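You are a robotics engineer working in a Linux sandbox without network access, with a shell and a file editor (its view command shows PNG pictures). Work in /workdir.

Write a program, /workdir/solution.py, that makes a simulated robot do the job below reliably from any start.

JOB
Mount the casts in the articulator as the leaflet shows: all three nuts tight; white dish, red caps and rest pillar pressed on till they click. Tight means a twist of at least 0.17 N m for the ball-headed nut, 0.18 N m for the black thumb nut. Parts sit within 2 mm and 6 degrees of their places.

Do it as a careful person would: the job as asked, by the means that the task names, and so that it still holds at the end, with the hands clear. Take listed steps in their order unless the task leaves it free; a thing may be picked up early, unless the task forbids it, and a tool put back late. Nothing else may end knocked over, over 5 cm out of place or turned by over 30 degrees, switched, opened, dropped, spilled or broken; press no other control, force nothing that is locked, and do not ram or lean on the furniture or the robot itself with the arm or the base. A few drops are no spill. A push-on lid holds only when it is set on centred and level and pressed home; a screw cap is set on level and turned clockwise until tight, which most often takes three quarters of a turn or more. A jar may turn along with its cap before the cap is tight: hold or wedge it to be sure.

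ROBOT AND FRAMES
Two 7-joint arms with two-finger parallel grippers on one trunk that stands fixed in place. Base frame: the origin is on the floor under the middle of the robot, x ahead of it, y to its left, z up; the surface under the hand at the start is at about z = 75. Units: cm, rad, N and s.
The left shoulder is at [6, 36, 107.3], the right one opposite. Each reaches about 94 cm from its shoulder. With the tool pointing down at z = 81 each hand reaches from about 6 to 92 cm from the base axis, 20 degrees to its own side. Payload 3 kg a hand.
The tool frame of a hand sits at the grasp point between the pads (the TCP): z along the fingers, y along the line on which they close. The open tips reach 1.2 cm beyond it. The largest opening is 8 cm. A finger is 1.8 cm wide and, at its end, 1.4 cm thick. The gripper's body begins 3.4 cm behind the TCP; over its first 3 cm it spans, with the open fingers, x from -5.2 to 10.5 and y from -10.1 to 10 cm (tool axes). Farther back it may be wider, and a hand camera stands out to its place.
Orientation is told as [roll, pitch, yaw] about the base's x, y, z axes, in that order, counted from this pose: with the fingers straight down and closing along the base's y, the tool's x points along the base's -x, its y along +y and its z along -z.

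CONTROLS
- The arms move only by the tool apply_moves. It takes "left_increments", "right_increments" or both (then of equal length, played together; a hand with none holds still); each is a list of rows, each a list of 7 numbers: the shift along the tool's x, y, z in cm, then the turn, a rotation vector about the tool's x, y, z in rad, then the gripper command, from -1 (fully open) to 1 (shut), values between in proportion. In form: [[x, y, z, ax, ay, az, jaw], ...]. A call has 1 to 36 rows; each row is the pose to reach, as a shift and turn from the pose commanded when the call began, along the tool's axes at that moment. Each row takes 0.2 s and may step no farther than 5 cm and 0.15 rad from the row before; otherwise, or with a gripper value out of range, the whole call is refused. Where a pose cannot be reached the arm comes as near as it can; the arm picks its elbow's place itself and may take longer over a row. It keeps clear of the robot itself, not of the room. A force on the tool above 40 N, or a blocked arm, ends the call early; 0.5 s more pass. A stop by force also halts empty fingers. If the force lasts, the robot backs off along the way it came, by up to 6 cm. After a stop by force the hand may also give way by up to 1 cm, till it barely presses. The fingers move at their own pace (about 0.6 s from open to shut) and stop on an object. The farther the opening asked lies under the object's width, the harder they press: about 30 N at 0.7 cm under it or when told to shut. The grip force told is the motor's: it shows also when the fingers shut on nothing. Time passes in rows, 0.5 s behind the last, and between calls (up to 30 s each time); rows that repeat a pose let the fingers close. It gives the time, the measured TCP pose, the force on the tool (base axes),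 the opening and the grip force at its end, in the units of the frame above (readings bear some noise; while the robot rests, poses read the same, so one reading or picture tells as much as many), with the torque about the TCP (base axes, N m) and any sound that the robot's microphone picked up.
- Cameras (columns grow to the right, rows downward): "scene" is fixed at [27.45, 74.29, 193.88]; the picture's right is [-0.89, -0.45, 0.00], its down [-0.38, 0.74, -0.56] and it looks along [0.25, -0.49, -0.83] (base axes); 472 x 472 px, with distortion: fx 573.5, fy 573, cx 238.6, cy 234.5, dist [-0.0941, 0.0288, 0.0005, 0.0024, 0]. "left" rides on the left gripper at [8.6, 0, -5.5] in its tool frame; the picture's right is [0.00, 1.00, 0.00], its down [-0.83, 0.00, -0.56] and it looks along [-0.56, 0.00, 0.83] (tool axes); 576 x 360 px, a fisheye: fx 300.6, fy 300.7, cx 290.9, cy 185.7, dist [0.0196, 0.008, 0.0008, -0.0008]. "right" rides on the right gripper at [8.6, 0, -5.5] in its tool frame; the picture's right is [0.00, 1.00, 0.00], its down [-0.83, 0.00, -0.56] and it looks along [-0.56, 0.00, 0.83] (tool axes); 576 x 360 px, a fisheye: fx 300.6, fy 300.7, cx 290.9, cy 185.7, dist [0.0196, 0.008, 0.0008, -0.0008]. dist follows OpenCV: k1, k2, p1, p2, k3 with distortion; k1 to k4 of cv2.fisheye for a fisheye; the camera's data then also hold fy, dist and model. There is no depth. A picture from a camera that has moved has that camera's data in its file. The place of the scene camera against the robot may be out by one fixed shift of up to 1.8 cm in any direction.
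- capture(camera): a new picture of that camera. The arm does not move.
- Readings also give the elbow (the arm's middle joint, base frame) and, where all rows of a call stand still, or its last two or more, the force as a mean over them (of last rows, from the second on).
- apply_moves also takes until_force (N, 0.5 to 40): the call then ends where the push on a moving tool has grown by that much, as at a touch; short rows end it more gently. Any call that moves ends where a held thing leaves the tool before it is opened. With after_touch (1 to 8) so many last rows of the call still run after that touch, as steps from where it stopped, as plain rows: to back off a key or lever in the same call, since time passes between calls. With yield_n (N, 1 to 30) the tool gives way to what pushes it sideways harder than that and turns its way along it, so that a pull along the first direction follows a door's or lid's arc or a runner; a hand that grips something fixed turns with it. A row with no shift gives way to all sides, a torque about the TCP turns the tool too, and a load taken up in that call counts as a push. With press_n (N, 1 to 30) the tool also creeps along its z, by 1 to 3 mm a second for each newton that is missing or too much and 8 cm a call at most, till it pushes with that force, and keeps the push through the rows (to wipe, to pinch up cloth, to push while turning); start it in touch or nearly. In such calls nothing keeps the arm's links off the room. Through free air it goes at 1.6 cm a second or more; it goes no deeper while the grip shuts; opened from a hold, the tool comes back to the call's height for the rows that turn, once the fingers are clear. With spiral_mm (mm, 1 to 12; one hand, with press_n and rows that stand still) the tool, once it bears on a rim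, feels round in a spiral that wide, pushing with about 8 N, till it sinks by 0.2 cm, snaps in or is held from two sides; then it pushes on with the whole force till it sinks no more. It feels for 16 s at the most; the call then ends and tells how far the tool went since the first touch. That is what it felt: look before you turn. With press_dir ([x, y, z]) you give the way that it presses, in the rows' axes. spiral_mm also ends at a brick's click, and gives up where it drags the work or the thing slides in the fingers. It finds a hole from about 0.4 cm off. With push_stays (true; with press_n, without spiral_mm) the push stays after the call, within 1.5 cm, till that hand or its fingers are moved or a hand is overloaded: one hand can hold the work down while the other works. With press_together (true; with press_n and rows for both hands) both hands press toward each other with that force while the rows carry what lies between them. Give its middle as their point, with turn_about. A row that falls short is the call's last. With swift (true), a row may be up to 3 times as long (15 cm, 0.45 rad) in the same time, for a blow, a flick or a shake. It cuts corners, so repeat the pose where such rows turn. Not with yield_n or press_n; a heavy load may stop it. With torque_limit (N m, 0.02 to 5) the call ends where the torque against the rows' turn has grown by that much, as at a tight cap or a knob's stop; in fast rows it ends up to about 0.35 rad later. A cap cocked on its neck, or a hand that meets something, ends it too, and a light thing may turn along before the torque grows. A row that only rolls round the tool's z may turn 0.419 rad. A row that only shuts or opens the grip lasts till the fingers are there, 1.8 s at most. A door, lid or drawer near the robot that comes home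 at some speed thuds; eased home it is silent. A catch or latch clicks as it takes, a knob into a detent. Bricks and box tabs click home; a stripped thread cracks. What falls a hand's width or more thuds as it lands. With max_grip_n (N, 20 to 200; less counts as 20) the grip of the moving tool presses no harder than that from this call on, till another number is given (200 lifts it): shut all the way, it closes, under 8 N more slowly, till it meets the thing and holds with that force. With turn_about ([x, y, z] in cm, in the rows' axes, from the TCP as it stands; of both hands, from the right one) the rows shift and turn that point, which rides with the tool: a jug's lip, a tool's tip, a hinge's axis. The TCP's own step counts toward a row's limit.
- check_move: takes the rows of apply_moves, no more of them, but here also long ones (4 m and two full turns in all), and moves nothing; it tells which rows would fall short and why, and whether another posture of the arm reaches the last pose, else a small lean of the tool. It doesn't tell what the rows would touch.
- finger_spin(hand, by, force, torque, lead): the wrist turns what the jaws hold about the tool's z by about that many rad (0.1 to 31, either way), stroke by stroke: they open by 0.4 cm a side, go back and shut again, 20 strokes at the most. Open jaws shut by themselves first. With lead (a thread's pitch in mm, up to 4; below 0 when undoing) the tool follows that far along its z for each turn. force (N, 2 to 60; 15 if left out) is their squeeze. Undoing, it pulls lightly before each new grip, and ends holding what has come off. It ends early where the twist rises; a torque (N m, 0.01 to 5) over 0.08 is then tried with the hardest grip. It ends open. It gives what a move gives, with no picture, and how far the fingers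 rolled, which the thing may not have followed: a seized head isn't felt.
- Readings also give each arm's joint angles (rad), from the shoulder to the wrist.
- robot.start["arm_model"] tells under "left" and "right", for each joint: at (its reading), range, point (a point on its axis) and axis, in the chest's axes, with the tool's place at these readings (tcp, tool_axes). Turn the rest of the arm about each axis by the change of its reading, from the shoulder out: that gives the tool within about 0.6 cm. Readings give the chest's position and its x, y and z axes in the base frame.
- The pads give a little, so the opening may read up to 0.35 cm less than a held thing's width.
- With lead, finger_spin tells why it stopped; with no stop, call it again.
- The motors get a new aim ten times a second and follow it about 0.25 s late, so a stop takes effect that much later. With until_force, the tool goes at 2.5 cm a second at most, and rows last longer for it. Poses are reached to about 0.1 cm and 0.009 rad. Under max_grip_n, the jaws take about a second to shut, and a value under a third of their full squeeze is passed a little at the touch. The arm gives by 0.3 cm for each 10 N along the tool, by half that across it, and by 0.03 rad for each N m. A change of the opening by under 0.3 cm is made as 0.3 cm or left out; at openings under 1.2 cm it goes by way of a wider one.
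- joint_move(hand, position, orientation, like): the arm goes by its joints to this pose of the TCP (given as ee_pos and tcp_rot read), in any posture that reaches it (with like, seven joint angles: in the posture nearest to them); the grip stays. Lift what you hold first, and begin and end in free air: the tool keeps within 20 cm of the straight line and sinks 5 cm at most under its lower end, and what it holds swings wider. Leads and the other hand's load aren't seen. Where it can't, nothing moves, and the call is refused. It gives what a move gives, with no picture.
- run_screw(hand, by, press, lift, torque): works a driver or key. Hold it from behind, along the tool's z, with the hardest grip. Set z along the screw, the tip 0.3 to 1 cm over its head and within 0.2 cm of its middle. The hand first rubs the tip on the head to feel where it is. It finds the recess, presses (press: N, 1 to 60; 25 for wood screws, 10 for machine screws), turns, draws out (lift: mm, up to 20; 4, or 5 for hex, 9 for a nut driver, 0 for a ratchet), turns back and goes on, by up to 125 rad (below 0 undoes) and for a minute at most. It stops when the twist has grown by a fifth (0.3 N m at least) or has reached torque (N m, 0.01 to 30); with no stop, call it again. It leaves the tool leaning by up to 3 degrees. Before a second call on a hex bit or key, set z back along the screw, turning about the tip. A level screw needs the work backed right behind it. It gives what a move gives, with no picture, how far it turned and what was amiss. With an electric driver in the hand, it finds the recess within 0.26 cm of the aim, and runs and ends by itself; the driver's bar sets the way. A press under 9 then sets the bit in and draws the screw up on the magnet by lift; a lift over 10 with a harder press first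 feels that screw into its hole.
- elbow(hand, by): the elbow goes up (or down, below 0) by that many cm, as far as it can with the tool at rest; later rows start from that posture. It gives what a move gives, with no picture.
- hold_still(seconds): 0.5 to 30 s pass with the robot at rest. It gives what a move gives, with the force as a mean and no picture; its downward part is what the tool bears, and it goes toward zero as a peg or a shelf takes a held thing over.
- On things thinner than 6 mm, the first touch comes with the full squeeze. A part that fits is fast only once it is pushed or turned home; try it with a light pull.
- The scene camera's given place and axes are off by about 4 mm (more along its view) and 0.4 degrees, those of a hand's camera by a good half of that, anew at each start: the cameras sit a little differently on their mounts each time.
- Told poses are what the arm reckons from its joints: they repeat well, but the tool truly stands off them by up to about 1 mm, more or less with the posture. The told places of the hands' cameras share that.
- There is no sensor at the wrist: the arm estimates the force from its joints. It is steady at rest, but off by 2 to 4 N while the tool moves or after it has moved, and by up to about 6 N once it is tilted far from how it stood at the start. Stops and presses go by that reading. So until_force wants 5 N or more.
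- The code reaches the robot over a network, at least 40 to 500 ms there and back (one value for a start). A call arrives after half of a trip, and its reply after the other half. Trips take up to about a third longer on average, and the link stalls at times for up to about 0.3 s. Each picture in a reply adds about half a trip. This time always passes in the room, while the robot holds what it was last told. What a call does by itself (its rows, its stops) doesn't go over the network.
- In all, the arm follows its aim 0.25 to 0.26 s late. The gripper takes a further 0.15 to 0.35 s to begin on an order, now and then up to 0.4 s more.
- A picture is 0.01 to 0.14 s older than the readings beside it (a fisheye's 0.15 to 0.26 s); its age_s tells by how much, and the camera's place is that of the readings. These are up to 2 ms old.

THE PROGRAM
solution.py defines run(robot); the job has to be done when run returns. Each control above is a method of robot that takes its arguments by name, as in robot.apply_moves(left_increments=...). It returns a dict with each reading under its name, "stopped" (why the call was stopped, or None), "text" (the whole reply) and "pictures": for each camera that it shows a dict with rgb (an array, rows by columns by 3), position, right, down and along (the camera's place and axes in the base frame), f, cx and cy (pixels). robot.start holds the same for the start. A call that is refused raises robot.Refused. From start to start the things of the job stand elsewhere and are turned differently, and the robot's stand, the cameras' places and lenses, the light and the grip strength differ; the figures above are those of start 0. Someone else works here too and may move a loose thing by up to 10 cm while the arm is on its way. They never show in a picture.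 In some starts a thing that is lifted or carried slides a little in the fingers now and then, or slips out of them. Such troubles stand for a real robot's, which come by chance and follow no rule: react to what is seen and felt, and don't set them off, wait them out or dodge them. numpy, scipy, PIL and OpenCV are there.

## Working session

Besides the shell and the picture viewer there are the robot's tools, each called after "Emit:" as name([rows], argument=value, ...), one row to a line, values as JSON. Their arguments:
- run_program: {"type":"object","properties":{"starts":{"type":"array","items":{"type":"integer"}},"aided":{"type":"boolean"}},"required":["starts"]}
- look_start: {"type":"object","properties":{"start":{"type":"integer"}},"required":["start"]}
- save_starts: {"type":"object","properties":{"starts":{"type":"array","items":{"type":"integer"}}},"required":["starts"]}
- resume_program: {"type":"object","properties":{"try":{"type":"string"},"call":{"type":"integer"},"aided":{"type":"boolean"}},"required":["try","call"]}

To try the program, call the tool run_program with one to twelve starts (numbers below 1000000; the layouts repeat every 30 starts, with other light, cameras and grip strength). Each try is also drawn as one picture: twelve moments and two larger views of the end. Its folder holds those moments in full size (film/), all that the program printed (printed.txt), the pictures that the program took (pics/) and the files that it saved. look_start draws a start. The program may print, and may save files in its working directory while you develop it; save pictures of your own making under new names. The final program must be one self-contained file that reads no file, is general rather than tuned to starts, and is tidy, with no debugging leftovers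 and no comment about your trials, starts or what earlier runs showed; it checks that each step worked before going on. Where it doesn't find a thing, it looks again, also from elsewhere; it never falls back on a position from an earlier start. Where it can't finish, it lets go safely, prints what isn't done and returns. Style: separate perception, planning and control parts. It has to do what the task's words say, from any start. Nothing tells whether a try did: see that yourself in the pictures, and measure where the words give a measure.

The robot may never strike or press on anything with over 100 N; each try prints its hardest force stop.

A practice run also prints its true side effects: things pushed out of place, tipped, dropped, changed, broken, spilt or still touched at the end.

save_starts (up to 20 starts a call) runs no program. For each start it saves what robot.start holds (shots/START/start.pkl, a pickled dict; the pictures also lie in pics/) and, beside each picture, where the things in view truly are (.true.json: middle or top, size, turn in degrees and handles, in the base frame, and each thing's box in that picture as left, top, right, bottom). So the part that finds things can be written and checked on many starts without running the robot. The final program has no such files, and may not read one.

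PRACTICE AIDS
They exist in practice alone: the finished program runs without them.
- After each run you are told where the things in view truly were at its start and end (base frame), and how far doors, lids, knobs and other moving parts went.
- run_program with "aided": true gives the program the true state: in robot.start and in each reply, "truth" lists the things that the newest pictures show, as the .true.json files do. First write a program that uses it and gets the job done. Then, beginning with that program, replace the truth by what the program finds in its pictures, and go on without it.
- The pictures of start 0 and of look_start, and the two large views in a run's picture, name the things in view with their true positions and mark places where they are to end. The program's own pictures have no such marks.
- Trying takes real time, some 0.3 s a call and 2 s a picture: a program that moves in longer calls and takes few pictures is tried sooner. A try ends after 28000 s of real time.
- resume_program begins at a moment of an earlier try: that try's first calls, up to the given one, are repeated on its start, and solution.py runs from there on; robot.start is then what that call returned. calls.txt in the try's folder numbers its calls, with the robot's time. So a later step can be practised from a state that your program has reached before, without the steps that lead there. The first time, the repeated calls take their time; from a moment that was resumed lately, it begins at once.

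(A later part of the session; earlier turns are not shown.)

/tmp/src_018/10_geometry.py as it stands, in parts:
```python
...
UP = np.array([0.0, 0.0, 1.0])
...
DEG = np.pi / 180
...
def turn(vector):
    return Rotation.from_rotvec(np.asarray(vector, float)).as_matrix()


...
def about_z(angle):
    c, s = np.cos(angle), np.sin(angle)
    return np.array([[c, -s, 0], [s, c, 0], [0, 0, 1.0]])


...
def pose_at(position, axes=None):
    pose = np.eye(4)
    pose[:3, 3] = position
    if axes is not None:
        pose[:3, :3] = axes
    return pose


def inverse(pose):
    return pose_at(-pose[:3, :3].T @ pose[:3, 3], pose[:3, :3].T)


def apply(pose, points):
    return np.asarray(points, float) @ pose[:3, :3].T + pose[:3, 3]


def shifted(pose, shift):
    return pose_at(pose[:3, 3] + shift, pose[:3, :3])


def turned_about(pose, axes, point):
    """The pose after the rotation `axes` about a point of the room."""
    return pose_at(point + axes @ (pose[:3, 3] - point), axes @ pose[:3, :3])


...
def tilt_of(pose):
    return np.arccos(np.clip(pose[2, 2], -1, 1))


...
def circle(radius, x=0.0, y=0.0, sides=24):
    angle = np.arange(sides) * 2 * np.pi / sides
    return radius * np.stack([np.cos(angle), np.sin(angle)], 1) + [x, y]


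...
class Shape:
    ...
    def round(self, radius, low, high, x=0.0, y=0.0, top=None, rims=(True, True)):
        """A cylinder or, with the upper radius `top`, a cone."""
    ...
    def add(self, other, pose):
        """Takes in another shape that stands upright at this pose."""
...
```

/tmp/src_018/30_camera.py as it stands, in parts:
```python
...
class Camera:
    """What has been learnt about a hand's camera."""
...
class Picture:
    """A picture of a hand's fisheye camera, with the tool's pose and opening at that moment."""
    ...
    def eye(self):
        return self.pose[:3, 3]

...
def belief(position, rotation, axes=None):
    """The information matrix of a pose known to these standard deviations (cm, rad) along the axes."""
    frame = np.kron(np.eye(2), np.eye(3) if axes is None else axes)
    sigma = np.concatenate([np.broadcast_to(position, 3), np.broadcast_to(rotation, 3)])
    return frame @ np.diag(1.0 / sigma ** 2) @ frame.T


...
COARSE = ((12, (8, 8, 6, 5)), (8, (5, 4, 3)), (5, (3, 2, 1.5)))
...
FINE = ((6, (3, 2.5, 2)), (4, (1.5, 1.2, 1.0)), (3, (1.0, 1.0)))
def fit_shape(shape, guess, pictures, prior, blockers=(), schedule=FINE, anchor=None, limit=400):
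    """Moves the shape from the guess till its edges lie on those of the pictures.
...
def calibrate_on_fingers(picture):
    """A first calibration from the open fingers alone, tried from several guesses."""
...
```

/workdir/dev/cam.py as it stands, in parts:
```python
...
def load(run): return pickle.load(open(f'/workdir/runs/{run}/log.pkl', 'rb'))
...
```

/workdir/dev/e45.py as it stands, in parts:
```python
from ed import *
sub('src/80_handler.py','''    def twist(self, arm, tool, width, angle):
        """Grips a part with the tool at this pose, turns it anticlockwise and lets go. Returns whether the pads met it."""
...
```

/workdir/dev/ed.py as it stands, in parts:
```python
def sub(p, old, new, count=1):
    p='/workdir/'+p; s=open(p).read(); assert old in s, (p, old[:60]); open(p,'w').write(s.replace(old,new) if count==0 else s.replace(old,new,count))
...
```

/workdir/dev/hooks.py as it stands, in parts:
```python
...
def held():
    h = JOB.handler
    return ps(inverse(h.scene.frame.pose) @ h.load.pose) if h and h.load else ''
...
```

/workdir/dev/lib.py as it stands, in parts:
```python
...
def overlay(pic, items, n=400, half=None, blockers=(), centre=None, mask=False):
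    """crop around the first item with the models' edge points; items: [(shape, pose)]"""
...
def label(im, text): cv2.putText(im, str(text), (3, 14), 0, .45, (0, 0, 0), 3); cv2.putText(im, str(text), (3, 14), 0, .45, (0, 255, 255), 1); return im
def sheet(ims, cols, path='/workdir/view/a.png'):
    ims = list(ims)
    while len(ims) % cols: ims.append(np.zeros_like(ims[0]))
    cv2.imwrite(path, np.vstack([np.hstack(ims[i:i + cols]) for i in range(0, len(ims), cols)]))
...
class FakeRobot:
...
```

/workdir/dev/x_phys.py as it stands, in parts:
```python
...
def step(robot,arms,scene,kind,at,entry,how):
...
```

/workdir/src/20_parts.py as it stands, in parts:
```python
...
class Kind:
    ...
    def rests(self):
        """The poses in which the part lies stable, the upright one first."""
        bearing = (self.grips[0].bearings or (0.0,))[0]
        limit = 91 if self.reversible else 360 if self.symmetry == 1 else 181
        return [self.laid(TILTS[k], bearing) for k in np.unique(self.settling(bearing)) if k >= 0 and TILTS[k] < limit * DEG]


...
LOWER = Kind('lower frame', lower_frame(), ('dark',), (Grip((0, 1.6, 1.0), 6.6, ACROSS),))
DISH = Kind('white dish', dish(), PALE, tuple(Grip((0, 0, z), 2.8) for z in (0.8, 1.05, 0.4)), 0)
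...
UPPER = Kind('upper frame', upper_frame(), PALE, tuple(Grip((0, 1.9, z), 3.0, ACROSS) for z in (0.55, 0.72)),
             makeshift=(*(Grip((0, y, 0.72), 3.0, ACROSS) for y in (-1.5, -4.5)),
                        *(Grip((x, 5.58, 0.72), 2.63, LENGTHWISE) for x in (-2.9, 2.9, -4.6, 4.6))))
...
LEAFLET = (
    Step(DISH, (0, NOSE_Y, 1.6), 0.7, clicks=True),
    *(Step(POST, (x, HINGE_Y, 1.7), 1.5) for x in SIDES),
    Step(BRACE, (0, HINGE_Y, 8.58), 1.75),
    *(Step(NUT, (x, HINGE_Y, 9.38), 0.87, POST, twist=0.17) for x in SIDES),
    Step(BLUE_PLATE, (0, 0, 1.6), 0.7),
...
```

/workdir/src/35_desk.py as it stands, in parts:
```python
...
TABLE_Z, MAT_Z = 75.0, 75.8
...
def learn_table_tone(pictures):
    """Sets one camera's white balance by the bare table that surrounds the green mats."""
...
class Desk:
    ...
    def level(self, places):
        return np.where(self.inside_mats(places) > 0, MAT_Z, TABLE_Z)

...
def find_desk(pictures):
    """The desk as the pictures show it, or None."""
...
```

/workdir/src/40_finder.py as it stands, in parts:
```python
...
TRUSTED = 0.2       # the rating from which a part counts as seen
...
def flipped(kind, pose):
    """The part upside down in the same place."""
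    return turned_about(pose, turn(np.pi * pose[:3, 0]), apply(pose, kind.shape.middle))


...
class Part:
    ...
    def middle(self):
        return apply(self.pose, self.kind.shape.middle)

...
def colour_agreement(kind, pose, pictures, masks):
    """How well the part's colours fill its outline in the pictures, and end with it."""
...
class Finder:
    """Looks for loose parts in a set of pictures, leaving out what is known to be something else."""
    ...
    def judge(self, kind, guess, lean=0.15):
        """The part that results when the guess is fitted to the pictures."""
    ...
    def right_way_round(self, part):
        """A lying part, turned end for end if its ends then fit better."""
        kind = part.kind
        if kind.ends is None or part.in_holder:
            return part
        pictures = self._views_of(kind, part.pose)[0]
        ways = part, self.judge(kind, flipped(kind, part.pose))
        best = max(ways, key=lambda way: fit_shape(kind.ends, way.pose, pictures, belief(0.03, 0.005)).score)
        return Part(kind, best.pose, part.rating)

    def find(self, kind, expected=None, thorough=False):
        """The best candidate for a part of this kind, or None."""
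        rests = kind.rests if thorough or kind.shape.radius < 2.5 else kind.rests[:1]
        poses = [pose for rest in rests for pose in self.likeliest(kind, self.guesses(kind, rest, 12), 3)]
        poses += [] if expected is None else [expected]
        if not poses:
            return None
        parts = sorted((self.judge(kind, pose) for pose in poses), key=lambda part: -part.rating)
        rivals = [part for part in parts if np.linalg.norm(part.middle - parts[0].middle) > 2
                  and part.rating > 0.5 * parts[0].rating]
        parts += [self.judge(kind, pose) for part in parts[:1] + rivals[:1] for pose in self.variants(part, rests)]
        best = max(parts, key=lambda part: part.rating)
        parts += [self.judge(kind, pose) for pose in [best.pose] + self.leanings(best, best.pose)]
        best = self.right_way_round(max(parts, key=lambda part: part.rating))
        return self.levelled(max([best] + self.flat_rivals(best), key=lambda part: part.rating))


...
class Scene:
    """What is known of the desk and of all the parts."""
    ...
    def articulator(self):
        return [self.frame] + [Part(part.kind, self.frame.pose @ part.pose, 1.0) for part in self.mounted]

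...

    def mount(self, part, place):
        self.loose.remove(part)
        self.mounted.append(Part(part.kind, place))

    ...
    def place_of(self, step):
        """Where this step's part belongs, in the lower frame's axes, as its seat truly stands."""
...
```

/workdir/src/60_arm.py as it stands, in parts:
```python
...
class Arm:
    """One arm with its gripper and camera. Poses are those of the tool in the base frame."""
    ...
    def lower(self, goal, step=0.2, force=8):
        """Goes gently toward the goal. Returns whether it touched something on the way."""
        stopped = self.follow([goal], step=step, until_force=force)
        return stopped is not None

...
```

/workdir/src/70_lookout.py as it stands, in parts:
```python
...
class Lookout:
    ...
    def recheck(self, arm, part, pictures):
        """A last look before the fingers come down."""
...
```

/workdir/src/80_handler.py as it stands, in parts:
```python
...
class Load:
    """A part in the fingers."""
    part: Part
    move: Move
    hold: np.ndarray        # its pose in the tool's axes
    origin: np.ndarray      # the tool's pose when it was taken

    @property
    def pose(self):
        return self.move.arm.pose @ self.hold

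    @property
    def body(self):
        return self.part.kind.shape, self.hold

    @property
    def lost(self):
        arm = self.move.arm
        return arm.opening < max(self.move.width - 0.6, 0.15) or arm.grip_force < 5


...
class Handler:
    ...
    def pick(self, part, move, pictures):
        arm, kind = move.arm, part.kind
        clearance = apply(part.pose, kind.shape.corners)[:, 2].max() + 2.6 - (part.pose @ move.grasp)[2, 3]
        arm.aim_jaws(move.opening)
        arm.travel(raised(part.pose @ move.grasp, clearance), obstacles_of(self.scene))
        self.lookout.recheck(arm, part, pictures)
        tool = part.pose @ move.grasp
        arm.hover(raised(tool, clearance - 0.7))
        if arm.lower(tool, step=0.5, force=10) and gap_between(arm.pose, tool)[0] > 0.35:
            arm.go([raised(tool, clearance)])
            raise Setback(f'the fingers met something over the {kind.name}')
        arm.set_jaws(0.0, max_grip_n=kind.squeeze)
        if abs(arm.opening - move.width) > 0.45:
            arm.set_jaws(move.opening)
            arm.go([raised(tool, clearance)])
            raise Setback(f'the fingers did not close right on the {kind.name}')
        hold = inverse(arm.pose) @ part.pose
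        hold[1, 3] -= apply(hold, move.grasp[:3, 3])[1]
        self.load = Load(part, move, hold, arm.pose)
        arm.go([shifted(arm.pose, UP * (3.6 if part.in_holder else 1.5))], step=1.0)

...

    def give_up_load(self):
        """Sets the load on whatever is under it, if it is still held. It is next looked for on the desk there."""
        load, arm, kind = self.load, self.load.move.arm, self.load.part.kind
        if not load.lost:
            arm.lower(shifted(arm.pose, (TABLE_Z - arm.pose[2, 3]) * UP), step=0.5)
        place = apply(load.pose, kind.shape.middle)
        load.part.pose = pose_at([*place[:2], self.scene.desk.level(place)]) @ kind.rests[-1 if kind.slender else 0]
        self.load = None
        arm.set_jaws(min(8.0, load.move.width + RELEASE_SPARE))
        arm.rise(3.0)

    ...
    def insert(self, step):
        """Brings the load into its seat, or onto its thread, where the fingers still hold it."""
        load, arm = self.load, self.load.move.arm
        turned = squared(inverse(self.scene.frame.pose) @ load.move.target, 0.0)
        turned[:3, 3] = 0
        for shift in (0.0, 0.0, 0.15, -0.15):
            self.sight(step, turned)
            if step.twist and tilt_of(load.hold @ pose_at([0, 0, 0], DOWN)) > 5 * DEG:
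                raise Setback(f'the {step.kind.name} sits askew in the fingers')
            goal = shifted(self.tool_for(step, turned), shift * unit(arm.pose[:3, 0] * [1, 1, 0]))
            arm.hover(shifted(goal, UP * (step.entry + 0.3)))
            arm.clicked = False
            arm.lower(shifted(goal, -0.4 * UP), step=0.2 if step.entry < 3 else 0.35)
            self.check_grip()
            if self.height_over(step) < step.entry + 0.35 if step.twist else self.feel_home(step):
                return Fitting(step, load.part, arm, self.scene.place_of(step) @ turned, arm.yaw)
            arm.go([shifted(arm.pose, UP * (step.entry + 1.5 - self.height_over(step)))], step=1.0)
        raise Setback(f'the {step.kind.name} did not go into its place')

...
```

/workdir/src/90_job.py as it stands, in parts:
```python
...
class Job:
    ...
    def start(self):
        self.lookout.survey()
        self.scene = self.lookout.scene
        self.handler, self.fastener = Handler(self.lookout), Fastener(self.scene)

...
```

```bash
cd /workdir; sed -n 95,276p src/30_camera.py; sed -n 330,380p src/40_finder.py; grep -n "class Shape" -A95 src/10_geometry.py; grep -n "def post_ends" -A8 src/20_parts.py;  grep -n "^def cap\|^def pillar\|^def ball_nut\|^def thumb_nut" -A5 src/20_parts.py
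```

```text
        return self.without(mask, finger_bodies(self.opening), self.tool)

    @cached_property
    def materials(self):
        """For each material, how likely each pixel shows it; and where the brightness has an edge."""
        tone = tone_of(self.smooth) - self.camera.table_tone.astype(np.float32)
        odds = {}
        for name, mean, spread in TONES:
            unlikeness = (((tone - np.float32(mean)) / np.float32(spread)) ** 2).sum(2)
            odds[name] = odds.get(name, 0) + (1 + unlikeness / 8) ** -5.5 / float(np.prod(spread))
        total = sum(odds.values()) + 4
        slope = np.hypot(*np.gradient(cv2.GaussianBlur(tone[..., 2], (0, 0), 1.0)))
        odds['mirror'] = 0.65 * (odds['table'] + odds['mat'])
        return {'edge': slope > 0.02, **{name: (value / total).astype(np.float16) for name, value in odds.items()}}

    def share(self, colours, window=np.s_[:]):
        return sum(self.materials[name][window].astype(np.float32) for name in colours)

    @cached_property
    def smooth(self):
        return cv2.GaussianBlur(self.rgb, (0, 0), 0.6)

    @staticmethod
    def sample(image, pixels):
        pixels = np.asarray(pixels, np.float32)
        grid = pixels.reshape(len(pixels), -1, 2)
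        values = cv2.remap(image, grid[..., 0], grid[..., 1], cv2.INTER_LINEAR, borderMode=cv2.BORDER_REPLICATE)
        return values.reshape(pixels.shape[:-1] + image.shape[2:])


class EdgeSearch:
    """The visible edge points of a shape in a picture, and the contrast along the normal of each."""

    STEP = 0.5

    def __init__(self, shape, pose, picture, reach, blockers=(), limit=400, everywhere=False):
        self.picture = picture
        self.clear = np.ones_like(picture.clear) if everywhere else picture.clear
        eye = apply(inverse(pose), picture.eye)
        points, tangents = shape.edges_from(eye)
        index = np.arange(len(points))[::len(points) // (2 * limit) + 1]
        index = index[~shape.solids.hide(points[index], eye)]
        self.possible = len(index)
        if len(index):
            index = index[picture.sample(self.clear, picture.project(apply(pose, points[index]))) > 0.99]
        for other, other_pose in blockers:
            back = inverse(other_pose)
            if len(index):
                index = index[~other.solids.hide(apply(back @ pose, points[index]), apply(back, picture.eye))]
        self.index, self.local = index, points[index]
        self.count = len(index)
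        if self.count:
            self._measure(apply(pose, self.local), tangents[index] @ pose[:3, :3].T, reach)

    def _measure(self, points, tangents, reach):
        picture = self.picture
        self.pixels = picture.project(points)
        slopes = (picture.project(points[:, None] + 0.01 * np.eye(3)) - self.pixels[:, None]) / 0.01
        along = unit(np.einsum('nk,nkj->nj', tangents, slopes))
        self.normals = along[:, ::-1] * [1, -1]
        self.gradient = np.einsum('nkj,nj->nk', slopes, self.normals)
        offsets = np.arange(-reach - 1, reach + 1.01, self.STEP)
        line = self.pixels[:, None] + offsets[:, None] * self.normals[:, None]
        colour = sum(picture.sample(picture.smooth, line + s * along[:, None]) for s in (-1.3, 0, 1.3)) / 3
        change, mean = colour[:, 2:] - colour[:, :-2], colour[:, 1:-1]
        size = np.linalg.norm(mean, axis=2) + 1e-6
        shade = (change * mean).sum(2) / size
        tint = np.maximum((change * change).sum(2) - shade ** 2, 0)
        contrast = np.sqrt(shade ** 2 + 4 * tint) * (picture.sample(self.clear, line[:, 1:-1]) > 0.5)
        before, here, after = contrast[:, :-2], contrast[:, 1:-1], contrast[:, 2:]
        peak = (here > before) & (here >= after) & (before > 0) & (after > 0)
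        bend = np.minimum(before - 2 * here + after, -1e-6)
        self.offsets = offsets[2:-2] + self.STEP * np.clip(0.5 * (before - after) / bend, -0.5, 0.5)
        relative = (here / (size[:, 1:-1] + 60)) ** 2
        self.strength = np.where(peak, relative / (relative + 0.045 ** 2), 0)

    def match(self, pose, spread):
        """For the shape at this pose: each point's place, its miss in pixels, and the quality of its match."""
        points = apply(pose, self.local)
        moved = ((self.picture.project(points) - self.pixels) * self.normals).sum(1)
        miss = self.offsets - moved[:, None]
        quality = self.strength / (1 + (miss / spread) ** 2) ** 2
        rows, best = np.arange(self.count), (quality * self.strength).argmax(1)
        return points, miss[rows, best], quality[rows, best]


@dataclass
class Fit:
    pose: np.ndarray
    score: float            # share of the visible edge points that lie on an edge of the picture
    seen: float             # share of the shape's front edges that the pictures can show
    count: int              # how many edge points they show
    growth: float


def belief(position, rotation, axes=None):
    """The information matrix of a pose known to these standard deviations (cm, rad) along the axes."""
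    frame = np.kron(np.eye(2), np.eye(3) if axes is None else axes)
    sigma = np.concatenate([np.broadcast_to(position, 3), np.broadcast_to(rotation, 3)])
    return frame @ np.diag(1.0 / sigma ** 2) @ frame.T


PIXEL_NOISE, SIZE_NOISE = 0.6, 0.025
COARSE = ((12, (8, 8, 6, 5)), (8, (5, 4, 3)), (5, (3, 2, 1.5)))
SURVEY = ((6, (5, 4, 3)), (4, (2.5, 2, 1.5)), (3, (1.2, 1.0)))
FINE = ((6, (3, 2.5, 2)), (4, (1.5, 1.2, 1.0)), (3, (1.0, 1.0)))


def fit_shape(shape, guess, pictures, prior, blockers=(), schedule=FINE, anchor=None, limit=400):
    """Moves the shape from the guess till its edges lie on those of the pictures.

    The prior holds it to the anchor. Its size is left a little free, so that blur doesn't pass for nearness.
    """
    pose, anchor, growth = guess, guess if anchor is None else anchor, 0.0
    prior = block_diag(prior, (shape.radius / SIZE_NOISE) ** 2)

    def grown():
        return pose @ pose_at(-growth * shape.middle, (1 + growth) * np.eye(3))

    searches = []
    for reach, spreads in schedule:
        searches = [EdgeSearch(shape, pose, p, reach, blockers, limit) for p in pictures]
        for spread in spreads:
            pivot = apply(pose, shape.middle)
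            drift = np.r_[pivot - apply(anchor, shape.middle), turn_of(pose[:3, :3] @ anchor[:3, :3].T), growth]
            normal, pull = prior.copy(), -prior @ drift
            for search in searches:
                if search.count:
                    points, miss, quality = search.match(grown(), spread)
                    slope, arm = search.gradient, points - pivot
                    rows = np.column_stack([slope, np.cross(arm, slope), (arm * slope).sum(1)])
                    weighted = rows * (quality / (PIXEL_NOISE * spread) ** 2 / (1 + search.count / 60))[:, None]
                    normal += weighted.T @ rows
                    pull += weighted.T @ miss
            step = np.linalg.solve(normal, pull)
            pose, growth = shifted(turned_about(pose, turn(step[3:6]), pivot), step[:3]), growth + step[6]
    support = sum(s.match(grown(), 1.8)[2].sum() for s in searches if s.count)
    count = sum(s.count for s in searches)
    return Fit(pose, support / (count + 5), count / (1 + sum(s.possible for s in searches)), count, growth)


def calibrate(camera, sights, schedule, part_pose=None):
    """Finds how a camera truly sits on its hand.

    Each sight is a picture and a shape in it: the hand's own fingers or, with `part_pose`, a thing that stands still.
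    Returns the share of the edges that fit.
    """
    for reach, spreads in schedule:
        searches = [EdgeSearch(shape, picture.tool if in_hand else part_pose, picture, reach, everywhere=in_hand)
                    for picture, shape, in_hand in sights]
        for spread in spreads:
            normal, support = np.zeros((12, 12)), []
            normal[:6, :6], normal[6:, 6:] = belief(0.3, 0.01), belief([0.2, 0.2, 0.35], 0.003)
            pull = -normal @ np.concatenate([np.zeros(6), camera.mount_error[:3, 3], turn_of(camera.mount_error)])
            for search, (picture, _, in_hand) in zip(searches, sights):
                if search.count:
                    pose = picture.tool if in_hand else part_pose
                    points, miss, quality = search.match(pose, spread)
                    slope, axes = search.gradient, picture.pose[:3, :3]
                    rows = np.hstack([slope, np.cross(points - pose[:3, 3], slope),
                                      -slope @ axes, -np.cross(points - picture.eye, slope) @ axes])
                    rows[:, :6] *= not in_hand
                    weighted = rows * (quality / (5 * PIXEL_NOISE * spread) ** 2)[:, None]
                    normal += weighted.T @ rows
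                    pull += weighted.T @ miss
                    support.append(quality.mean())
            step = np.linalg.solve(normal, pull)
            camera.mount_error = camera.mount_error @ pose_at(step[6:9], turn(step[9:]))
            if part_pose is not None:
                part_pose = pose_at(part_pose[:3, 3] + step[:3], turn(step[3:6]) @ part_pose[:3, :3])
    return np.mean(support)


def calibrate_on_fingers(picture):
    """A first calibration from the open fingers alone, tried from several guesses."""
    camera, results = picture.camera, []
    across = np.linspace(-0.6, 0.6, 5)
    for shift in itertools.product(across, across, (-0.6, 0.0, 0.6)):
        camera.mount_error = pose_at(shift)
        score = calibrate(camera, [(picture, finger_marks(picture.opening), True)], COARSE[1:] + FINE[1:])
        results.append((score, camera.mount_error))
    camera.mount_error = max(results, key=lambda result: result[0])[1]
    return fit_shape(scene.assembly(), guess, pictures, belief([0.5, 0.5, 0.08], [0.002, 0.002, 0.05]),
                     schedule=COARSE + FINE[1:], anchor=squared(guess, TABLE_Z), limit=800)


def find_articulator(scene, pictures):
    """The same, when it may stand anywhere near."""
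    guesses = Finder(pictures, scene.desk, around=scene.frame.middle).guesses(LOWER, LOWER.rests[0], 3)
    guesses += [pose_at(guess[:3, 3], scene.frame.pose[:3, :3]) for guess in guesses] + [scene.frame.pose]
    poses = [squared(shifted(guess, [x, y, 0]), TABLE_Z) for guess in guesses for x, y in [(0, 0), *circle(0.9, sides=4)]]
    return max((fit_articulator(scene, pictures, pose) for pose in poses), key=lambda fit: fit.score * min(1.0, 3 * fit.seen))


def fit_seat(scene, seat, pictures):
    """Where a mounted part stands within its play."""
    others = [(part.kind.shape, scene.frame.pose @ part.pose) for part in scene.mounted if part is not seat]
    return fit_shape(seat.kind.shape, scene.frame.pose @ seat.pose, pictures, belief([0.06, 0.06, 0.01], [0.002, 0.002, 0.02]),
                     [scene.frame.blocker, *others])


def fit_mounted(scene, step, place, pictures):
    """The fit of a part that has been put at this place, or has stuck over it; both are in the lower frame's axes."""
    blockers, prior = [part.blocker for part in scene.articulator()], belief([0.3, 0.3, 0.2], [0.05, 0.05, 0.1])
    home, *stuck = (fit_shape(step.kind.shape, scene.frame.pose @ shifted(place, lift * UP), pictures, prior, blockers,
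                              COARSE + FINE[1:]) for lift in min(step.entry, 1.5) * np.array([0, 0.5, 1]))
    best = max(stuck, key=lambda fit: fit.score)
    fit = best if best.score > home.score + 0.04 else home
    return replace(fit, pose=inverse(scene.frame.pose) @ fit.pose)


def offset_from(kind, fit, place):
    """How far the part's middle lies beside its place, and how far over it."""
    off = apply(fit.pose, kind.shape.middle) - apply(place, kind.shape.middle)
    return np.hypot(*off[:2]), off[2]


def sits_right(kind, fit, place):
    aside, height = offset_from(kind, fit, place)
    return fit.score > FITTING and aside < 0.33 and -0.45 < height < 0.27 and tilt_of(fit.pose) < 6 * DEG


def fit_held(kind, hold, picture):
    """The pose of a part in the fingers. It is taken to be `hold`, in the tool's axes, unless it has clearly slid."""
    tool = picture.tool
    snug = fit_shape(kind.shape, tool @ hold, [picture], belief([0.1, 0.04, 0.06], [0.015, 0.04, 0.03], tool[:3, :3]),
                     schedule=COARSE[1:] + FINE)
    slides = [pose_at([x, 0, z], about_y(pitch)) for (x, z), pitch in
              itertools.product(((0, 0), (0, 0.5), (0, -0.4), (0.5, 0), (-0.5, 0)), (0, -0.22, 0.22))]
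    loose = belief([0.3, 0.04, 0.4], [0.015, 0.2, 0.03], tool[:3, :3])
    slid = max((fit_shape(kind.shape, tool @ slide @ hold, [picture], loose, schedule=COARSE + FINE[1:], anchor=tool @ hold,
                          limit=200) for slide in slides), key=lambda fit: fit.score)
    return slid if slid.score > snug.score + 0.1 else snug
140:class Shape:
141-    """A part's form: convex bodies, their colours, and sample points on the edges that a picture shows of it."""
142-
143-    def __init__(self, spacing=0.2):
144-        self.spacing, self.paint = spacing, ()
145-        self.bodies, self.paints, self.flanks, self.balls = [], [], [], []
146-        self.points, self.tangents = np.zeros((0, 3)), np.zeros((0, 3))
147-        self.faces = np.zeros((0, 2, 3))    # normals on both sides of an edge that shows only as an outline; else zero
148-
149-    def painted(self, *colours):
150-        """Sets the colours of the bodies that follow; none for a surface that mirrors the room."""
151-        self.paint = colours
152-        return self
153-
154-    def _sample(self, points, tangents, faces=0.0):
155-        self.points = np.vstack([self.points, points])
156-        self.tangents = np.vstack([self.tangents, unit(np.broadcast_to(tangents, np.shape(points)))])
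157-        self.faces = np.vstack([self.faces, np.broadcast_to(faces, (len(points), 2, 3))])
158-
159-    def _steps(self, length, margin=0.0):
160-        count = max(1, int((length - 2 * margin) / self.spacing + 0.377))
161-        return (margin + (np.arange(count) + 0.5) / count * (length - 2 * margin)) / length
162-
163-    def line(self, a, b):
164-        a, b = np.asarray(a, float), np.asarray(b, float)
165-        length = np.linalg.norm(b - a)
166-        self._sample(a + self._steps(length, min(0.06, length / 4))[:, None] * (b - a), b - a)
167-        return self
168-
169-    def loop(self, outline, z):
170-        corners = at_height(outline, z)
171-        for a, b in zip(corners, np.roll(corners, -1, 0)):
172-            self.line(a, b)
173-        return self
174-
175-    def curve(self, outline, z):
176-        corners = at_height(outline, z)
177-        self._sample(corners[1:-1], corners[2:] - corners[:-2])
178-        return self
179-
180-    def ring(self, radius, z, x=0.0, y=0.0, faint=None):
181-        """A round edge. For a faint one, give how far the normals of the faces below and above it point upward."""
182-        angle = 2 * np.pi * self._steps(2 * np.pi * radius)
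183-        out = np.stack([np.cos(angle), np.sin(angle), 0 * angle], 1)
184-        faces = np.stack([np.cos(rise) * out + np.sin(rise) * UP for rise in faint], 1) if faint else 0.0
185-        self._sample(radius * out + [x, y, z], np.cross(UP, out), faces)
186-        return self
187-
188-    def body(self, outline, low, high, top=None):
189-        self.bodies.append(np.vstack([at_height(outline, low), at_height(outline if top is None else top, high)]))
190-        self.paints.append(self.paint)
191-        return self
192-
193-    def prism(self, outline, low, high, top=None):
194-        """A convex body with all its edges; `top` is the upper outline where it tapers."""
195-        top = outline if top is None else top
196-        for a, b in zip(at_height(outline, low), at_height(top, high)):
197-            self.line(a, b)
198-        return self.body(outline, low, high, top).loop(outline, low).loop(top, high)
199-
200-    def round(self, radius, low, high, x=0.0, y=0.0, top=None, rims=(True, True)):
201-        """A cylinder or, with the upper radius `top`, a cone."""
202-        top = radius if top is None else top
203-        for drawn, r, z in zip(rims, (radius, top), (low, high)):
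204-            if drawn:
205-                self.ring(r, z, x, y)
206-        for share in self._steps(high - low, min(0.05, (high - low) / 4)):
207-            self.flanks.append([x, y, low + share * (high - low), radius + share * (top - radius),
208-                                (top - radius) / (high - low)])
209-        return self.body(circle(radius, x, y), low, high, circle(top, x, y))
210-
211-    def ball(self, radius, z):
212-        self.balls.append((np.array([0, 0, z]), radius))
213-        rings = [at_height(circle(radius * np.cos(a), sides=10), z + radius * np.sin(a))
214-                 for a in np.radians([-75, -45, -15, 15, 45, 75])]
215-        self.bodies.append(np.vstack(rings))
216-        self.paints.append(self.paint)
217-        return self
218-
219-    def add(self, other, pose):
220-        """Takes in another shape that stands upright at this pose."""
221-        self._sample(apply(pose, other.points), other.tangents @ pose[:3, :3].T, other.faces @ pose[:3, :3].T)
222-        self.bodies += [apply(pose, body) for body in other.bodies]
223-        self.paints += other.paints
224-        self.flanks += [[*apply(pose, flank[:3]), *flank[3:]] for flank in other.flanks]
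225-        self.balls += [(apply(pose, centre), radius) for centre, radius in other.balls]
226-        return self
227-
228-    @cached_property
229-    def solids(self):
230-        return Solids(self.bodies)
231-
232-    @cached_property
233-    def corners(self):
234-        return np.vstack(self.bodies)
235-
53:def post_ends():
54-    return Shape(0.1).prism(rectangle(0.5, 0.5), 0, 1.45).body(rectangle(0.8, 0.8), 1.45, 6.9).round(0.38, 6.9, 8.6)
55-
56-
57-def brace():
58-    shape = Shape().painted('dark').prism(rectangle(5.83, 1.0), 0, 0.78)
59-    return shape.ring(0.545, 0.78, HINGE_X).ring(0.545, 0.78, -HINGE_X)
60-
61-
62:def ball_nut():
63-    shape = Shape(0.12).painted('brass').round(1.23, 0, 1.02).ring(0.42, 0)
64-    return shape.painted().round(0.29, 1.02, 2.0, rims=(True, False)).ball(0.526, 2.357)
65-
66-
67-def plate(colour):
--
104:def thumb_nut():
105-    return Shape(0.12).painted('dark').round(1.475, 0, 1.28).ring(0.31, 1.28)
106-
107-
108:def cap():
109-    shape = Shape(0.12).painted('red').round(1.12, 0, 1.09, rims=(True, False)).ring(0.88, 0)
110-    return shape.round(1.12, 1.09, 1.4, top=0.91, rims=(False, True)).ring(1.12, 1.09, faint=(0, 0.6))
111-
112-
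113:def pillar():
114-    shape = Shape(0.12).painted(*PALE, 'mirror').round(0.69, 0, 2.98, rims=(True, False)).ring(0.53, 0)
115-    shape.painted('dark').round(0.735, 2.98, 3.55, rims=(True, False)).ring(0.735, 3.55, faint=(0, 0.64))
116-    return shape.round(0.735, 3.55, 3.88, top=0.49, rims=(False, False)).ring(0.49, 3.88, faint=(0.64, np.pi / 2))
117-
118-
```

```bash
cd /workdir/dev; cat > jp.py <<'E'
"""pictures of a final (unrecorded) run, from its png and json files"""
from lib import *
import json, warnings; warnings.simplefilter('ignore')
_st=pickle.load(open('/workdir/shots/0/start.pkl','rb')); MOUNT=Arm(FakeRobot(_st),'right').mount
class Run:
    def __init__(s,name):
        s.d='/workdir/runs/'+name; s.cams={n:Camera() for n in('left','right')}
        s.names=[p.split('/')[-1][:-5] for p in sorted(glob.glob(s.d+'/pics/*.json'),key=lambda p:int(p.split('/')[-1].split('_')[0]))[3:]]
        pics=[s.pic(n) for n in s.names[:12]]
        for c in s.cams.values():
            own=[p for p in pics if p.camera is c]; learn_table_tone(own); calibrate_on_fingers(own[-1])
        s.survey=pics; s.desk=find_desk(pics)
    def pic(s,n,opening=8.0):
        if isinstance(n,int): n=next(x for x in s.names if int(x.split('_')[0])==n)
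        j=json.load(open(f'{s.d}/pics/{n}.json')); j['rgb']=cv2.imread(f'{s.d}/pics/{n}.png')[...,::-1]
        p=Picture(j,np.eye(4),opening,s.cams[n.split('_')[1]]); p.tool=p.told@inverse(MOUNT); return p
E
cat > t52.py <<'E'
from jp import *
R=Run('029_start203'); ims=[]
for a,b in ((76,78),(112,114),(153,155),(193,196),(834,836)):
    pics=[R.pic(a),R.pic(b)]; c=pics[1].eye+13.5*pics[1].pose[:3,2]
    F=Finder(pics,R.desk,[],c); p=F.find(DISH); q=F.judge(DISH,flipped(DISH,p.pose))
    for w in (p,q):
        fit=fit_shape(DISH.shape,w.pose,pics,belief(0.03,0.005))
        print(a,round(w.rating,3),'edge',round(fit.score,3),'col',round(colour_agreement(DISH,w.pose,pics,F.masks),3),w.middle.round(2),w.pose[:3,2].round(2))
        ims+=[label(overlay(k,[(DISH.shape,w.pose)],240),f'{a} {w.rating:.2f}') for k in pics]
sheet(ims,8)
E
python3 t52.py
```

```text
76 0.402 edge 0.587 col 0.688 [ 43.78 -20.7   77.2 ] [-0.51  0.86  0.  ]
76 0.377 edge 0.554 col 0.68 [ 43.76 -20.72  77.1 ] [ 0.51 -0.86 -0.  ]
112 0.429 edge 0.603 col 0.715 [ 51.65 -20.49  77.2 ] [ 0. -1.  0.]
112 0.424 edge 0.6 col 0.707 [ 51.65 -20.49  77.13] [-0.    1.    0.01]
153 0.377 edge 0.563 col 0.671 [ 51.03 -20.35  77.2 ] [ 0.02 -1.    0.  ]
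153 0.386 edge 0.585 col 0.657 [ 51.03 -20.35  77.1 ] [-0.02  1.    0.  ]
193 0.402 edge 0.597 col 0.683 [ 51.14 -20.35  77.2 ] [-0.01  1.    0.  ]
193 0.409 edge 0.613 col 0.667 [ 51.14 -20.35  77.09] [ 0.01 -1.    0.01]
834 0.437 edge 0.605 col 0.726 [ 51.15 -20.52  77.2 ] [ 0.02 -1.    0.  ]
834 0.418 edge 0.583 col 0.719 [ 51.15 -20.53  77.13] [-0.02  1.    0.01]
```

View /workdir/view/a.png

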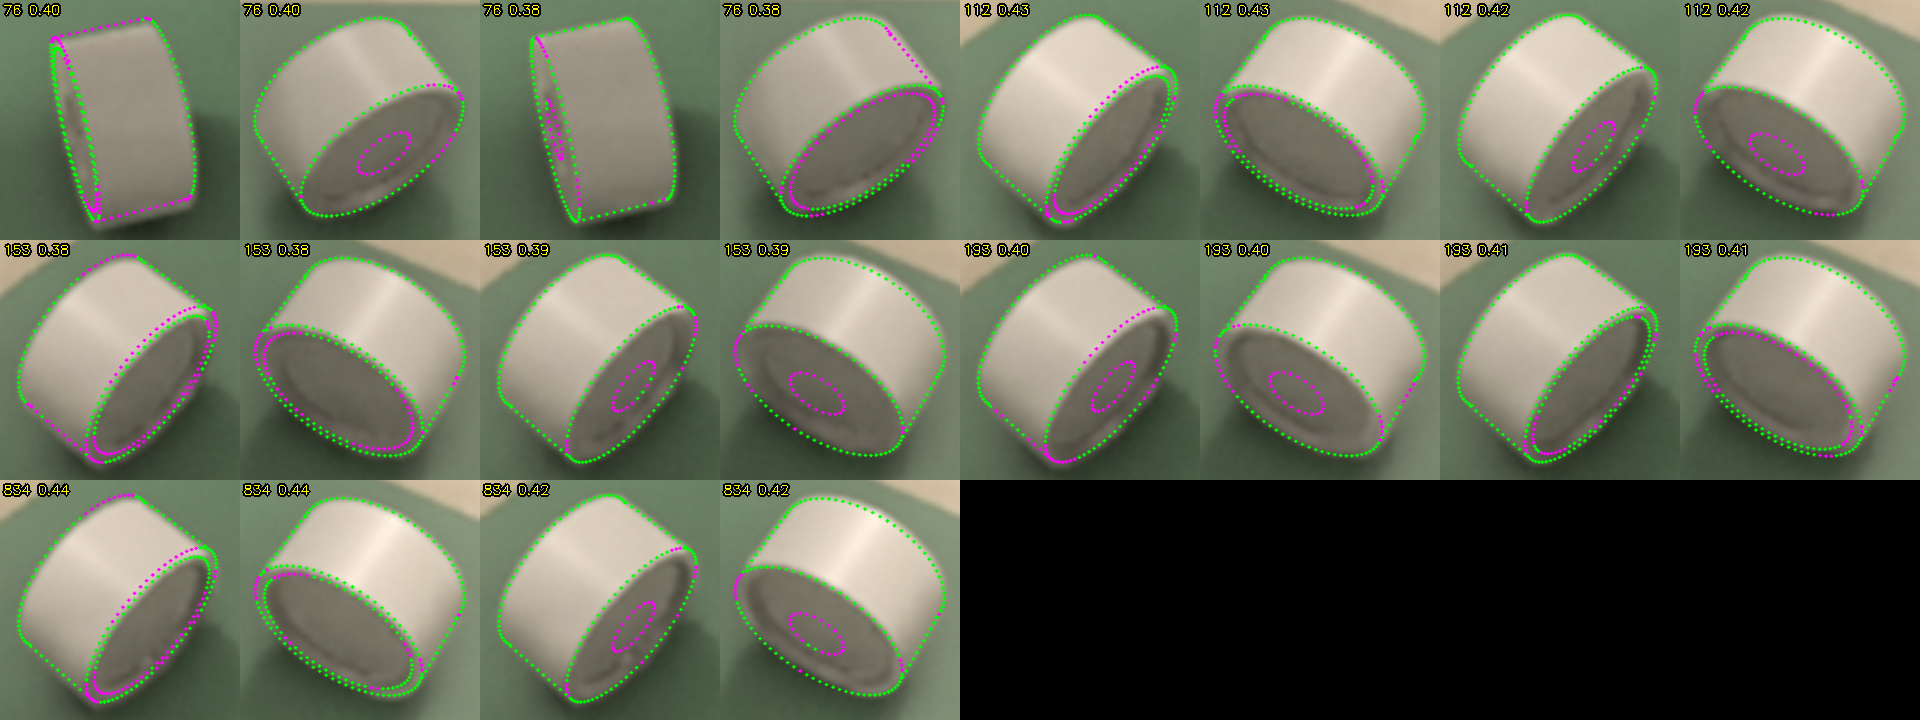

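```bash
cd /workdir/dev; cat > e48.py <<'E'
from ed import sub
sub('src/40_finder.py','''    def find(self, kind, expected=None, thorough=False):
''','''    def as_expected(self, part, expected):
        """A part on its side, turned end for end if it was expected so and the pictures hardly tell its ends apart."""
        if expected is None or abs(expected[2, 2]) > 0.3 or expected[:3, 2] @ part.pose[:3, 2] > -0.7:
            return part
        other = self.judge(part.kind, flipped(part.kind, part.pose))
        return other if other.rating > 0.85 * part.rating else part

    def find(self, kind, expected=None, thorough=False):
''')
sub('src/40_finder.py','''        best = self.right_way_round(max(parts, key=lambda part: part.rating))
''','''        best = max(parts, key=lambda part: part.rating)
        best = self.right_way_round(best) if kind.ends else self.as_expected(best, expected)
''')
sub('src/40_finder.py','''        if kind.ends is None or part.in_holder:
''','''        if part.in_holder:
''')
sub('src/40_finder.py','''    def mount(self, part, place):
''','''    def is_perched(self, part):
        """Whether a loose part is thought to lie on the articulator rather than on the desk."""
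        lowest = apply(part.pose, part.kind.shape.corners)[:, 2].min()
        return lowest > MAT_Z + 0.5 and np.linalg.norm((part.middle - self.frame.middle)[:2]) < 9

    def mount(self, part, place):
''')
sub('src/40_finder.py','''def offset_from(kind, fit, place):
''','''def find_perched(scene, part, pictures):
    """A loose part as it lies on the articulator, about where it is thought to be."""
    kind, blockers = part.kind, [other.blocker for other in scene.articulator()]
    guesses = [shifted(part.pose, lift * UP) for lift in (0.0, -0.5, 0.6, 1.3)]
    guesses += [turned_about(guesses[2], turn([*axis, 0]), part.middle) for axis in circle(0.8 / kind.shape.radius, sides=4)]
    fit = max((fit_shape(kind.shape, guess, pictures, belief([0.5, 0.5, 0.3], 0.1), blockers, COARSE + FINE[1:], limit=200)
               for guess in guesses), key=lambda fit: fit.score)
    return Part(kind, fit.pose, fit.score * colour_agreement(kind, fit.pose, pictures, [p.clear for p in pictures]))


def offset_from(kind, fit, place):
''')
sub('src/70_lookout.py','''            return None
        finder = self.finder(pictures, part)
''','''            return None
        if self.scene.is_perched(part):
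            found = find_perched(self.scene, part, pictures)
            if found.rating >= TRUSTED:
                return found
        finder = self.finder(pictures, part)
''')
sub('src/80_handler.py','''        self.lookout.recheck(arm, part, pictures)
''','''        if not self.scene.is_perched(part):
            self.lookout.recheck(arm, part, pictures)
''')
sub('src/80_handler.py','''    origin: np.ndarray      # the tool's pose when it was taken
''','''    origin: np.ndarray      # the tool's pose when it was taken
    seat: np.ndarray = None  # where it would lie if it fell into its place, in the lower frame's axes
''')
sub('src/80_handler.py','''    def give_up_load(self):
        """Sets the load on whatever is under it, if it is still held. It is next looked for on the desk there."""
        load, arm, kind = self.load, self.load.move.arm, self.load.part.kind
        if not load.lost:
            arm.lower(shifted(arm.pose, (TABLE_Z - arm.pose[2, 3]) * UP), step=0.5)
        place = apply(load.pose, kind.shape.middle)
        load.part.pose = pose_at([*place[:2], self.scene.desk.level(place)]) @ kind.rests[-1 if kind.slender else 0]
''','''    def landing(self):
        """Where the load would come to rest if it fell now: in its seat, or else on the desk."""
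        load, kind, frame = self.load, self.load.part.kind, self.scene.frame.pose
        if load.seat is not None and np.linalg.norm((frame @ load.seat - load.pose)[:2, 3]) < 2.5:
            return frame @ load.seat
        place = apply(load.pose, kind.shape.middle)
        return pose_at([*place[:2], self.scene.desk.level(place)]) @ kind.rests[-1 if kind.slender else 0]

    def give_up_load(self):
        """Sets the load on whatever is under it, if it is still held. It is next looked for there."""
        load, arm = self.load, self.load.move.arm
        if not load.lost:
            arm.lower(shifted(arm.pose, (TABLE_Z - arm.pose[2, 3]) * UP), step=0.5)
        load.part.pose = self.landing()
''')
sub('src/80_handler.py','''        turned[:3, 3] = 0
''','''        turned[:3, 3] = 0
        load.seat = shifted(self.scene.place_of(step) @ turned, UP * (step.entry if step.twist or step.clicks else 0.0))
''')
E
python3 e48.py; cat > t53.py <<'E'
from jp import *
R=Run('029_start203')
for a,b,z in ((112,114,-1),(153,155,-1),(193,196,-1),(834,836,-1)):
    pics=[R.pic(a),R.pic(b)]; c=pics[1].eye+13.5*pics[1].pose[:3,2]
    F=Finder(pics,R.desk,[],c); p=F.find(DISH); e=p.pose if p.pose[1,2]*z>0 else flipped(DISH,p.pose)
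    q=F.find(DISH,shifted(e,[.3,.2,0])); print(a,p.pose[:3,2].round(2),q.pose[:3,2].round(2),round(q.rating,2))
R=Run('029_start190'); ax=about_z(-79.4*DEG); fr=pose_at(np.array([57.9,5.8,76.55])-ax@LOWER.shape.middle,ax)
sc=Scene(R.desk,Part(LOWER,fr,1.0),[],[Part(s.kind,pose_at(s.place)) for s in LEAFLET[:11]]); ims=[]
for pair in ((411,415),(417,419),(402,404)):
    pics=[R.pic(k) for k in pair]
    for s in LEAFLET[11:]:
        p=Part(s.kind,fr@pose_at(np.add(s.place,UP*(s.entry if s.twist or s.clicks else 0))))
        sc.mounted=[Part(t.kind,pose_at(t.place)) for t in LEAFLET[:11+(s.kind is not UPPER)]]
        f=find_perched(sc,p,pics); print(pair,s.kind.name,sc.is_perched(p),round(f.rating,2),(f.middle-p.middle).round(2),round(tilt_of(f.pose)/DEG))
E
python3 t53.py; sed -n 80,200p hooks.py; grep -n "def state\|def loadcalls" -A8 lib.py; ls ../runs/026_start128
```

```text
112 [ 0. -1.  0.] [ 0. -1.  0.] 0.43
153 [ 0.02 -1.    0.  ] [ 0.02 -1.    0.  ] 0.38
193 [-0.01  1.    0.  ] [ 0.01 -1.    0.  ] 0.41
834 [ 0.02 -1.    0.  ] [ 0.02 -1.    0.  ] 0.44
(411, 415) upper frame True 0.26 [-0.12 -0.09  0.01] 1
(411, 415) pin True 0.02 [0.21 0.16 0.37] 10
(411, 415) thumb nut True 0.0 [-0.31 -0.1   0.51] 29
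(411, 415) red cap True 0.0 [0. 0. 0.] 0
(411, 415) red cap True 0.02 [-0.44  0.05  0.43] 37
(411, 415) rest pillar True 0.0 [0. 0. 0.] 0
(417, 419) upper frame True 0.5 [-0.11 -0.06 -0.15] 0
(417, 419) pin True 0.04 [-0.08  0.14  0.44] 9
(417, 419) thumb nut True 0.02 [-0.2  -0.08  0.05] 36
(417, 419) red cap True 0.0 [-0.11  0.24 -0.74] 8
(417, 419) red cap True 0.0 [ 0.19 -0.    0.21] 37
(417, 419) rest pillar True 0.0 [-0.02  0.43  0.63] 26
(402, 404) upper frame True 0.08 [-0.01 -0.1  -0.06] 0
(402, 404) pin True 0.0 [-0.03 -0.32  0.6 ] 9
(402, 404) thumb nut True 0.04 [ 0.16 -0.77 -0.61] 3
(402, 404) red cap True 0.0 [-0.15 -0.5   0.46] 4
(402, 404) red cap True 0.0 [ 0.23 -0.07 -0.44] 6
(402, 404) rest pillar True 0.0 [ 0.08 -0.4  -0.79] 3
def thaw(S):
    pp = lambda L: [Part(KINDS[n], p, r) for n, p, r in L]
    return Scene(Desk(*S['desk']), Part(LOWER, S['frame'], .5), pp(S['loose']), pp(S['mounted']), S['holders'], S['frame'])
OPT = dict(l.split(None, 1) for l in OPTIONS.splitlines() if l.strip())
_carry = Handler.carry
DROPS = eval(OPT.get('drop', '{}'))
def carry(self, tool):
    name, arm = self.load.part.kind.name, self.load.move.arm
    if DROPS.get(name) and DROPS[name].pop(0):
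        rng = np.random.default_rng(int(abs(arm.pose[0, 3]) * 1000)); share = rng.uniform(0.2, 0.65)
        mid = shifted(arm.pose, share * (tool - arm.pose)[:3, 3] * [1, 1, 0] + UP); obs = obstacles_of(self.scene, self.load.part)
        while not obs.admit(mid, arm.opening, 1.0, self.load.body): mid = shifted(mid, UP)
        arm.travel(mid, obs, self.load.body)
        if self.load.part.kind.slender: arm.go([mid @ pose_at([0, 0, 0], about_y(-0.3))], rest=1)
        arm.set_jaws(self.load.move.width + 1.5); arm.set_jaws(0); log('  INJECTED drop', name, ps(mid))
    _carry(self, tool)
Handler.carry = carry
def work(self):
    global JOB; JOB = self
    if 'resume' in OPT:
        S = RESUMED; Recorder.count = S['count']; self.scene = self.lookout.scene = thaw(S); self.handler = Handler(self.lookout); self.fastener = Fastener(self.scene)
        for a, c in zip(self.arms, S['cams']): a.call('hold_still', seconds=.5); a.camera.mount_error, a.camera.table_tone, a.jaw, a.parked = c
    else:
        self.persist(self.start); self.persist(self.set_up)
    exec(OPT.get('exec', ''), globals())
    while len(self.scene.mounted) < int(OPT.get('stop', 17)):
        n = len(self.scene.mounted); pickle.dump(freeze(self), open(f'state{n}.pkl', 'wb')); log(f'== {n}', LEAFLET[n].kind.name, 't', self.arms[0].robot.now)
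        if str(n) in OPT.get('skip', '').split() or (n == 12 and DROPS.get('fakepin')): self.scene.mounted.append(Part(LEAFLET[n].kind, pose_at(LEAFLET[n].place))); continue
        self.persist(self.mount, LEAFLET[n])
    pickle.dump(freeze(self), open(f'state{len(self.scene.mounted)}.pkl', 'wb')); log('== 17 plumb t', self.arms[0].robot.now)
    if DROPS.get('fakepin'): self.scene.loose.clear()
    if len(self.scene.mounted) == 17: self.persist(self.plumb_pin)
    log('== finished', 't', self.arms[0].robot.now)
Job.work = work
_run = run
def run(robot):
    global RESUMED
    RESUMED = pickle.load(open(OPT['resume'], 'rb')) if 'resume' in OPT else None
    DROPS.update(eval(OPT.get('dropmap', '{}')).get(tuple(robot.start['left_ee_pos']), {})); log('drops', DROPS)
    _run(Recorder(robot, RESUMED and RESUMED['start']))
96:def loadcalls(run):
97-    f=open(f'/workdir/runs/{run}/calls.pks','rb'); start=pickle.load(f); calls=[]
98-    try:
99-        while True: calls.append(pickle.load(f))
100-    except Exception: pass
101-    return start,calls
102-class FakeRobot:
103-    def __init__(s,start): s.start=start
104-def ps(p): return f'[{p[0,3]:.2f} {p[1,3]:.2f} {p[2,3]:.2f} y{yaw_of(p)/DEG:.1f} t{tilt_of(p)/DEG:.1f}]'
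--
131:def state(run,n): return thaw(pickle.load(open(f'/workdir/runs/{run}/state{n}.pkl','rb')))
132-def crop(pic,centre,half,n=300): return overlay(pic,[],n,half,centre=np.array(centre,float))
133-def inspections(run):
134-    """(kind, pose, [pictures]) for every recheck in a run's log, refitted"""
135-    import re
136-    P=pics(run); out=[]; kind=None
137-    for l in open(f'/workdir/runs/{run}/log.txt'):
138-        m=re.match(r'\[(\d+) \d+s\] +find (.*?) [\d.]+s ([\d.]+) \[(\S+) (\S+) (\S+) y(\S+) t(\S+)\] mid (\[.*?\])',l)
139-        if m: kind=KINDS[m[2]]; last=m
calls.pks
calls.txt
film
film.png
log.txt
pics
printed.txt
solution.py
state0.pkl
state1.pkl
state10.pkl
state11.pkl
state12.pkl
state13.pkl
state14.pkl
state15.pkl
state16.pkl
state17.pkl
state2.pkl
state3.pkl
state4.pkl
state5.pkl
state6.pkl
state7.pkl
state8.pkl
state9.pkl
```

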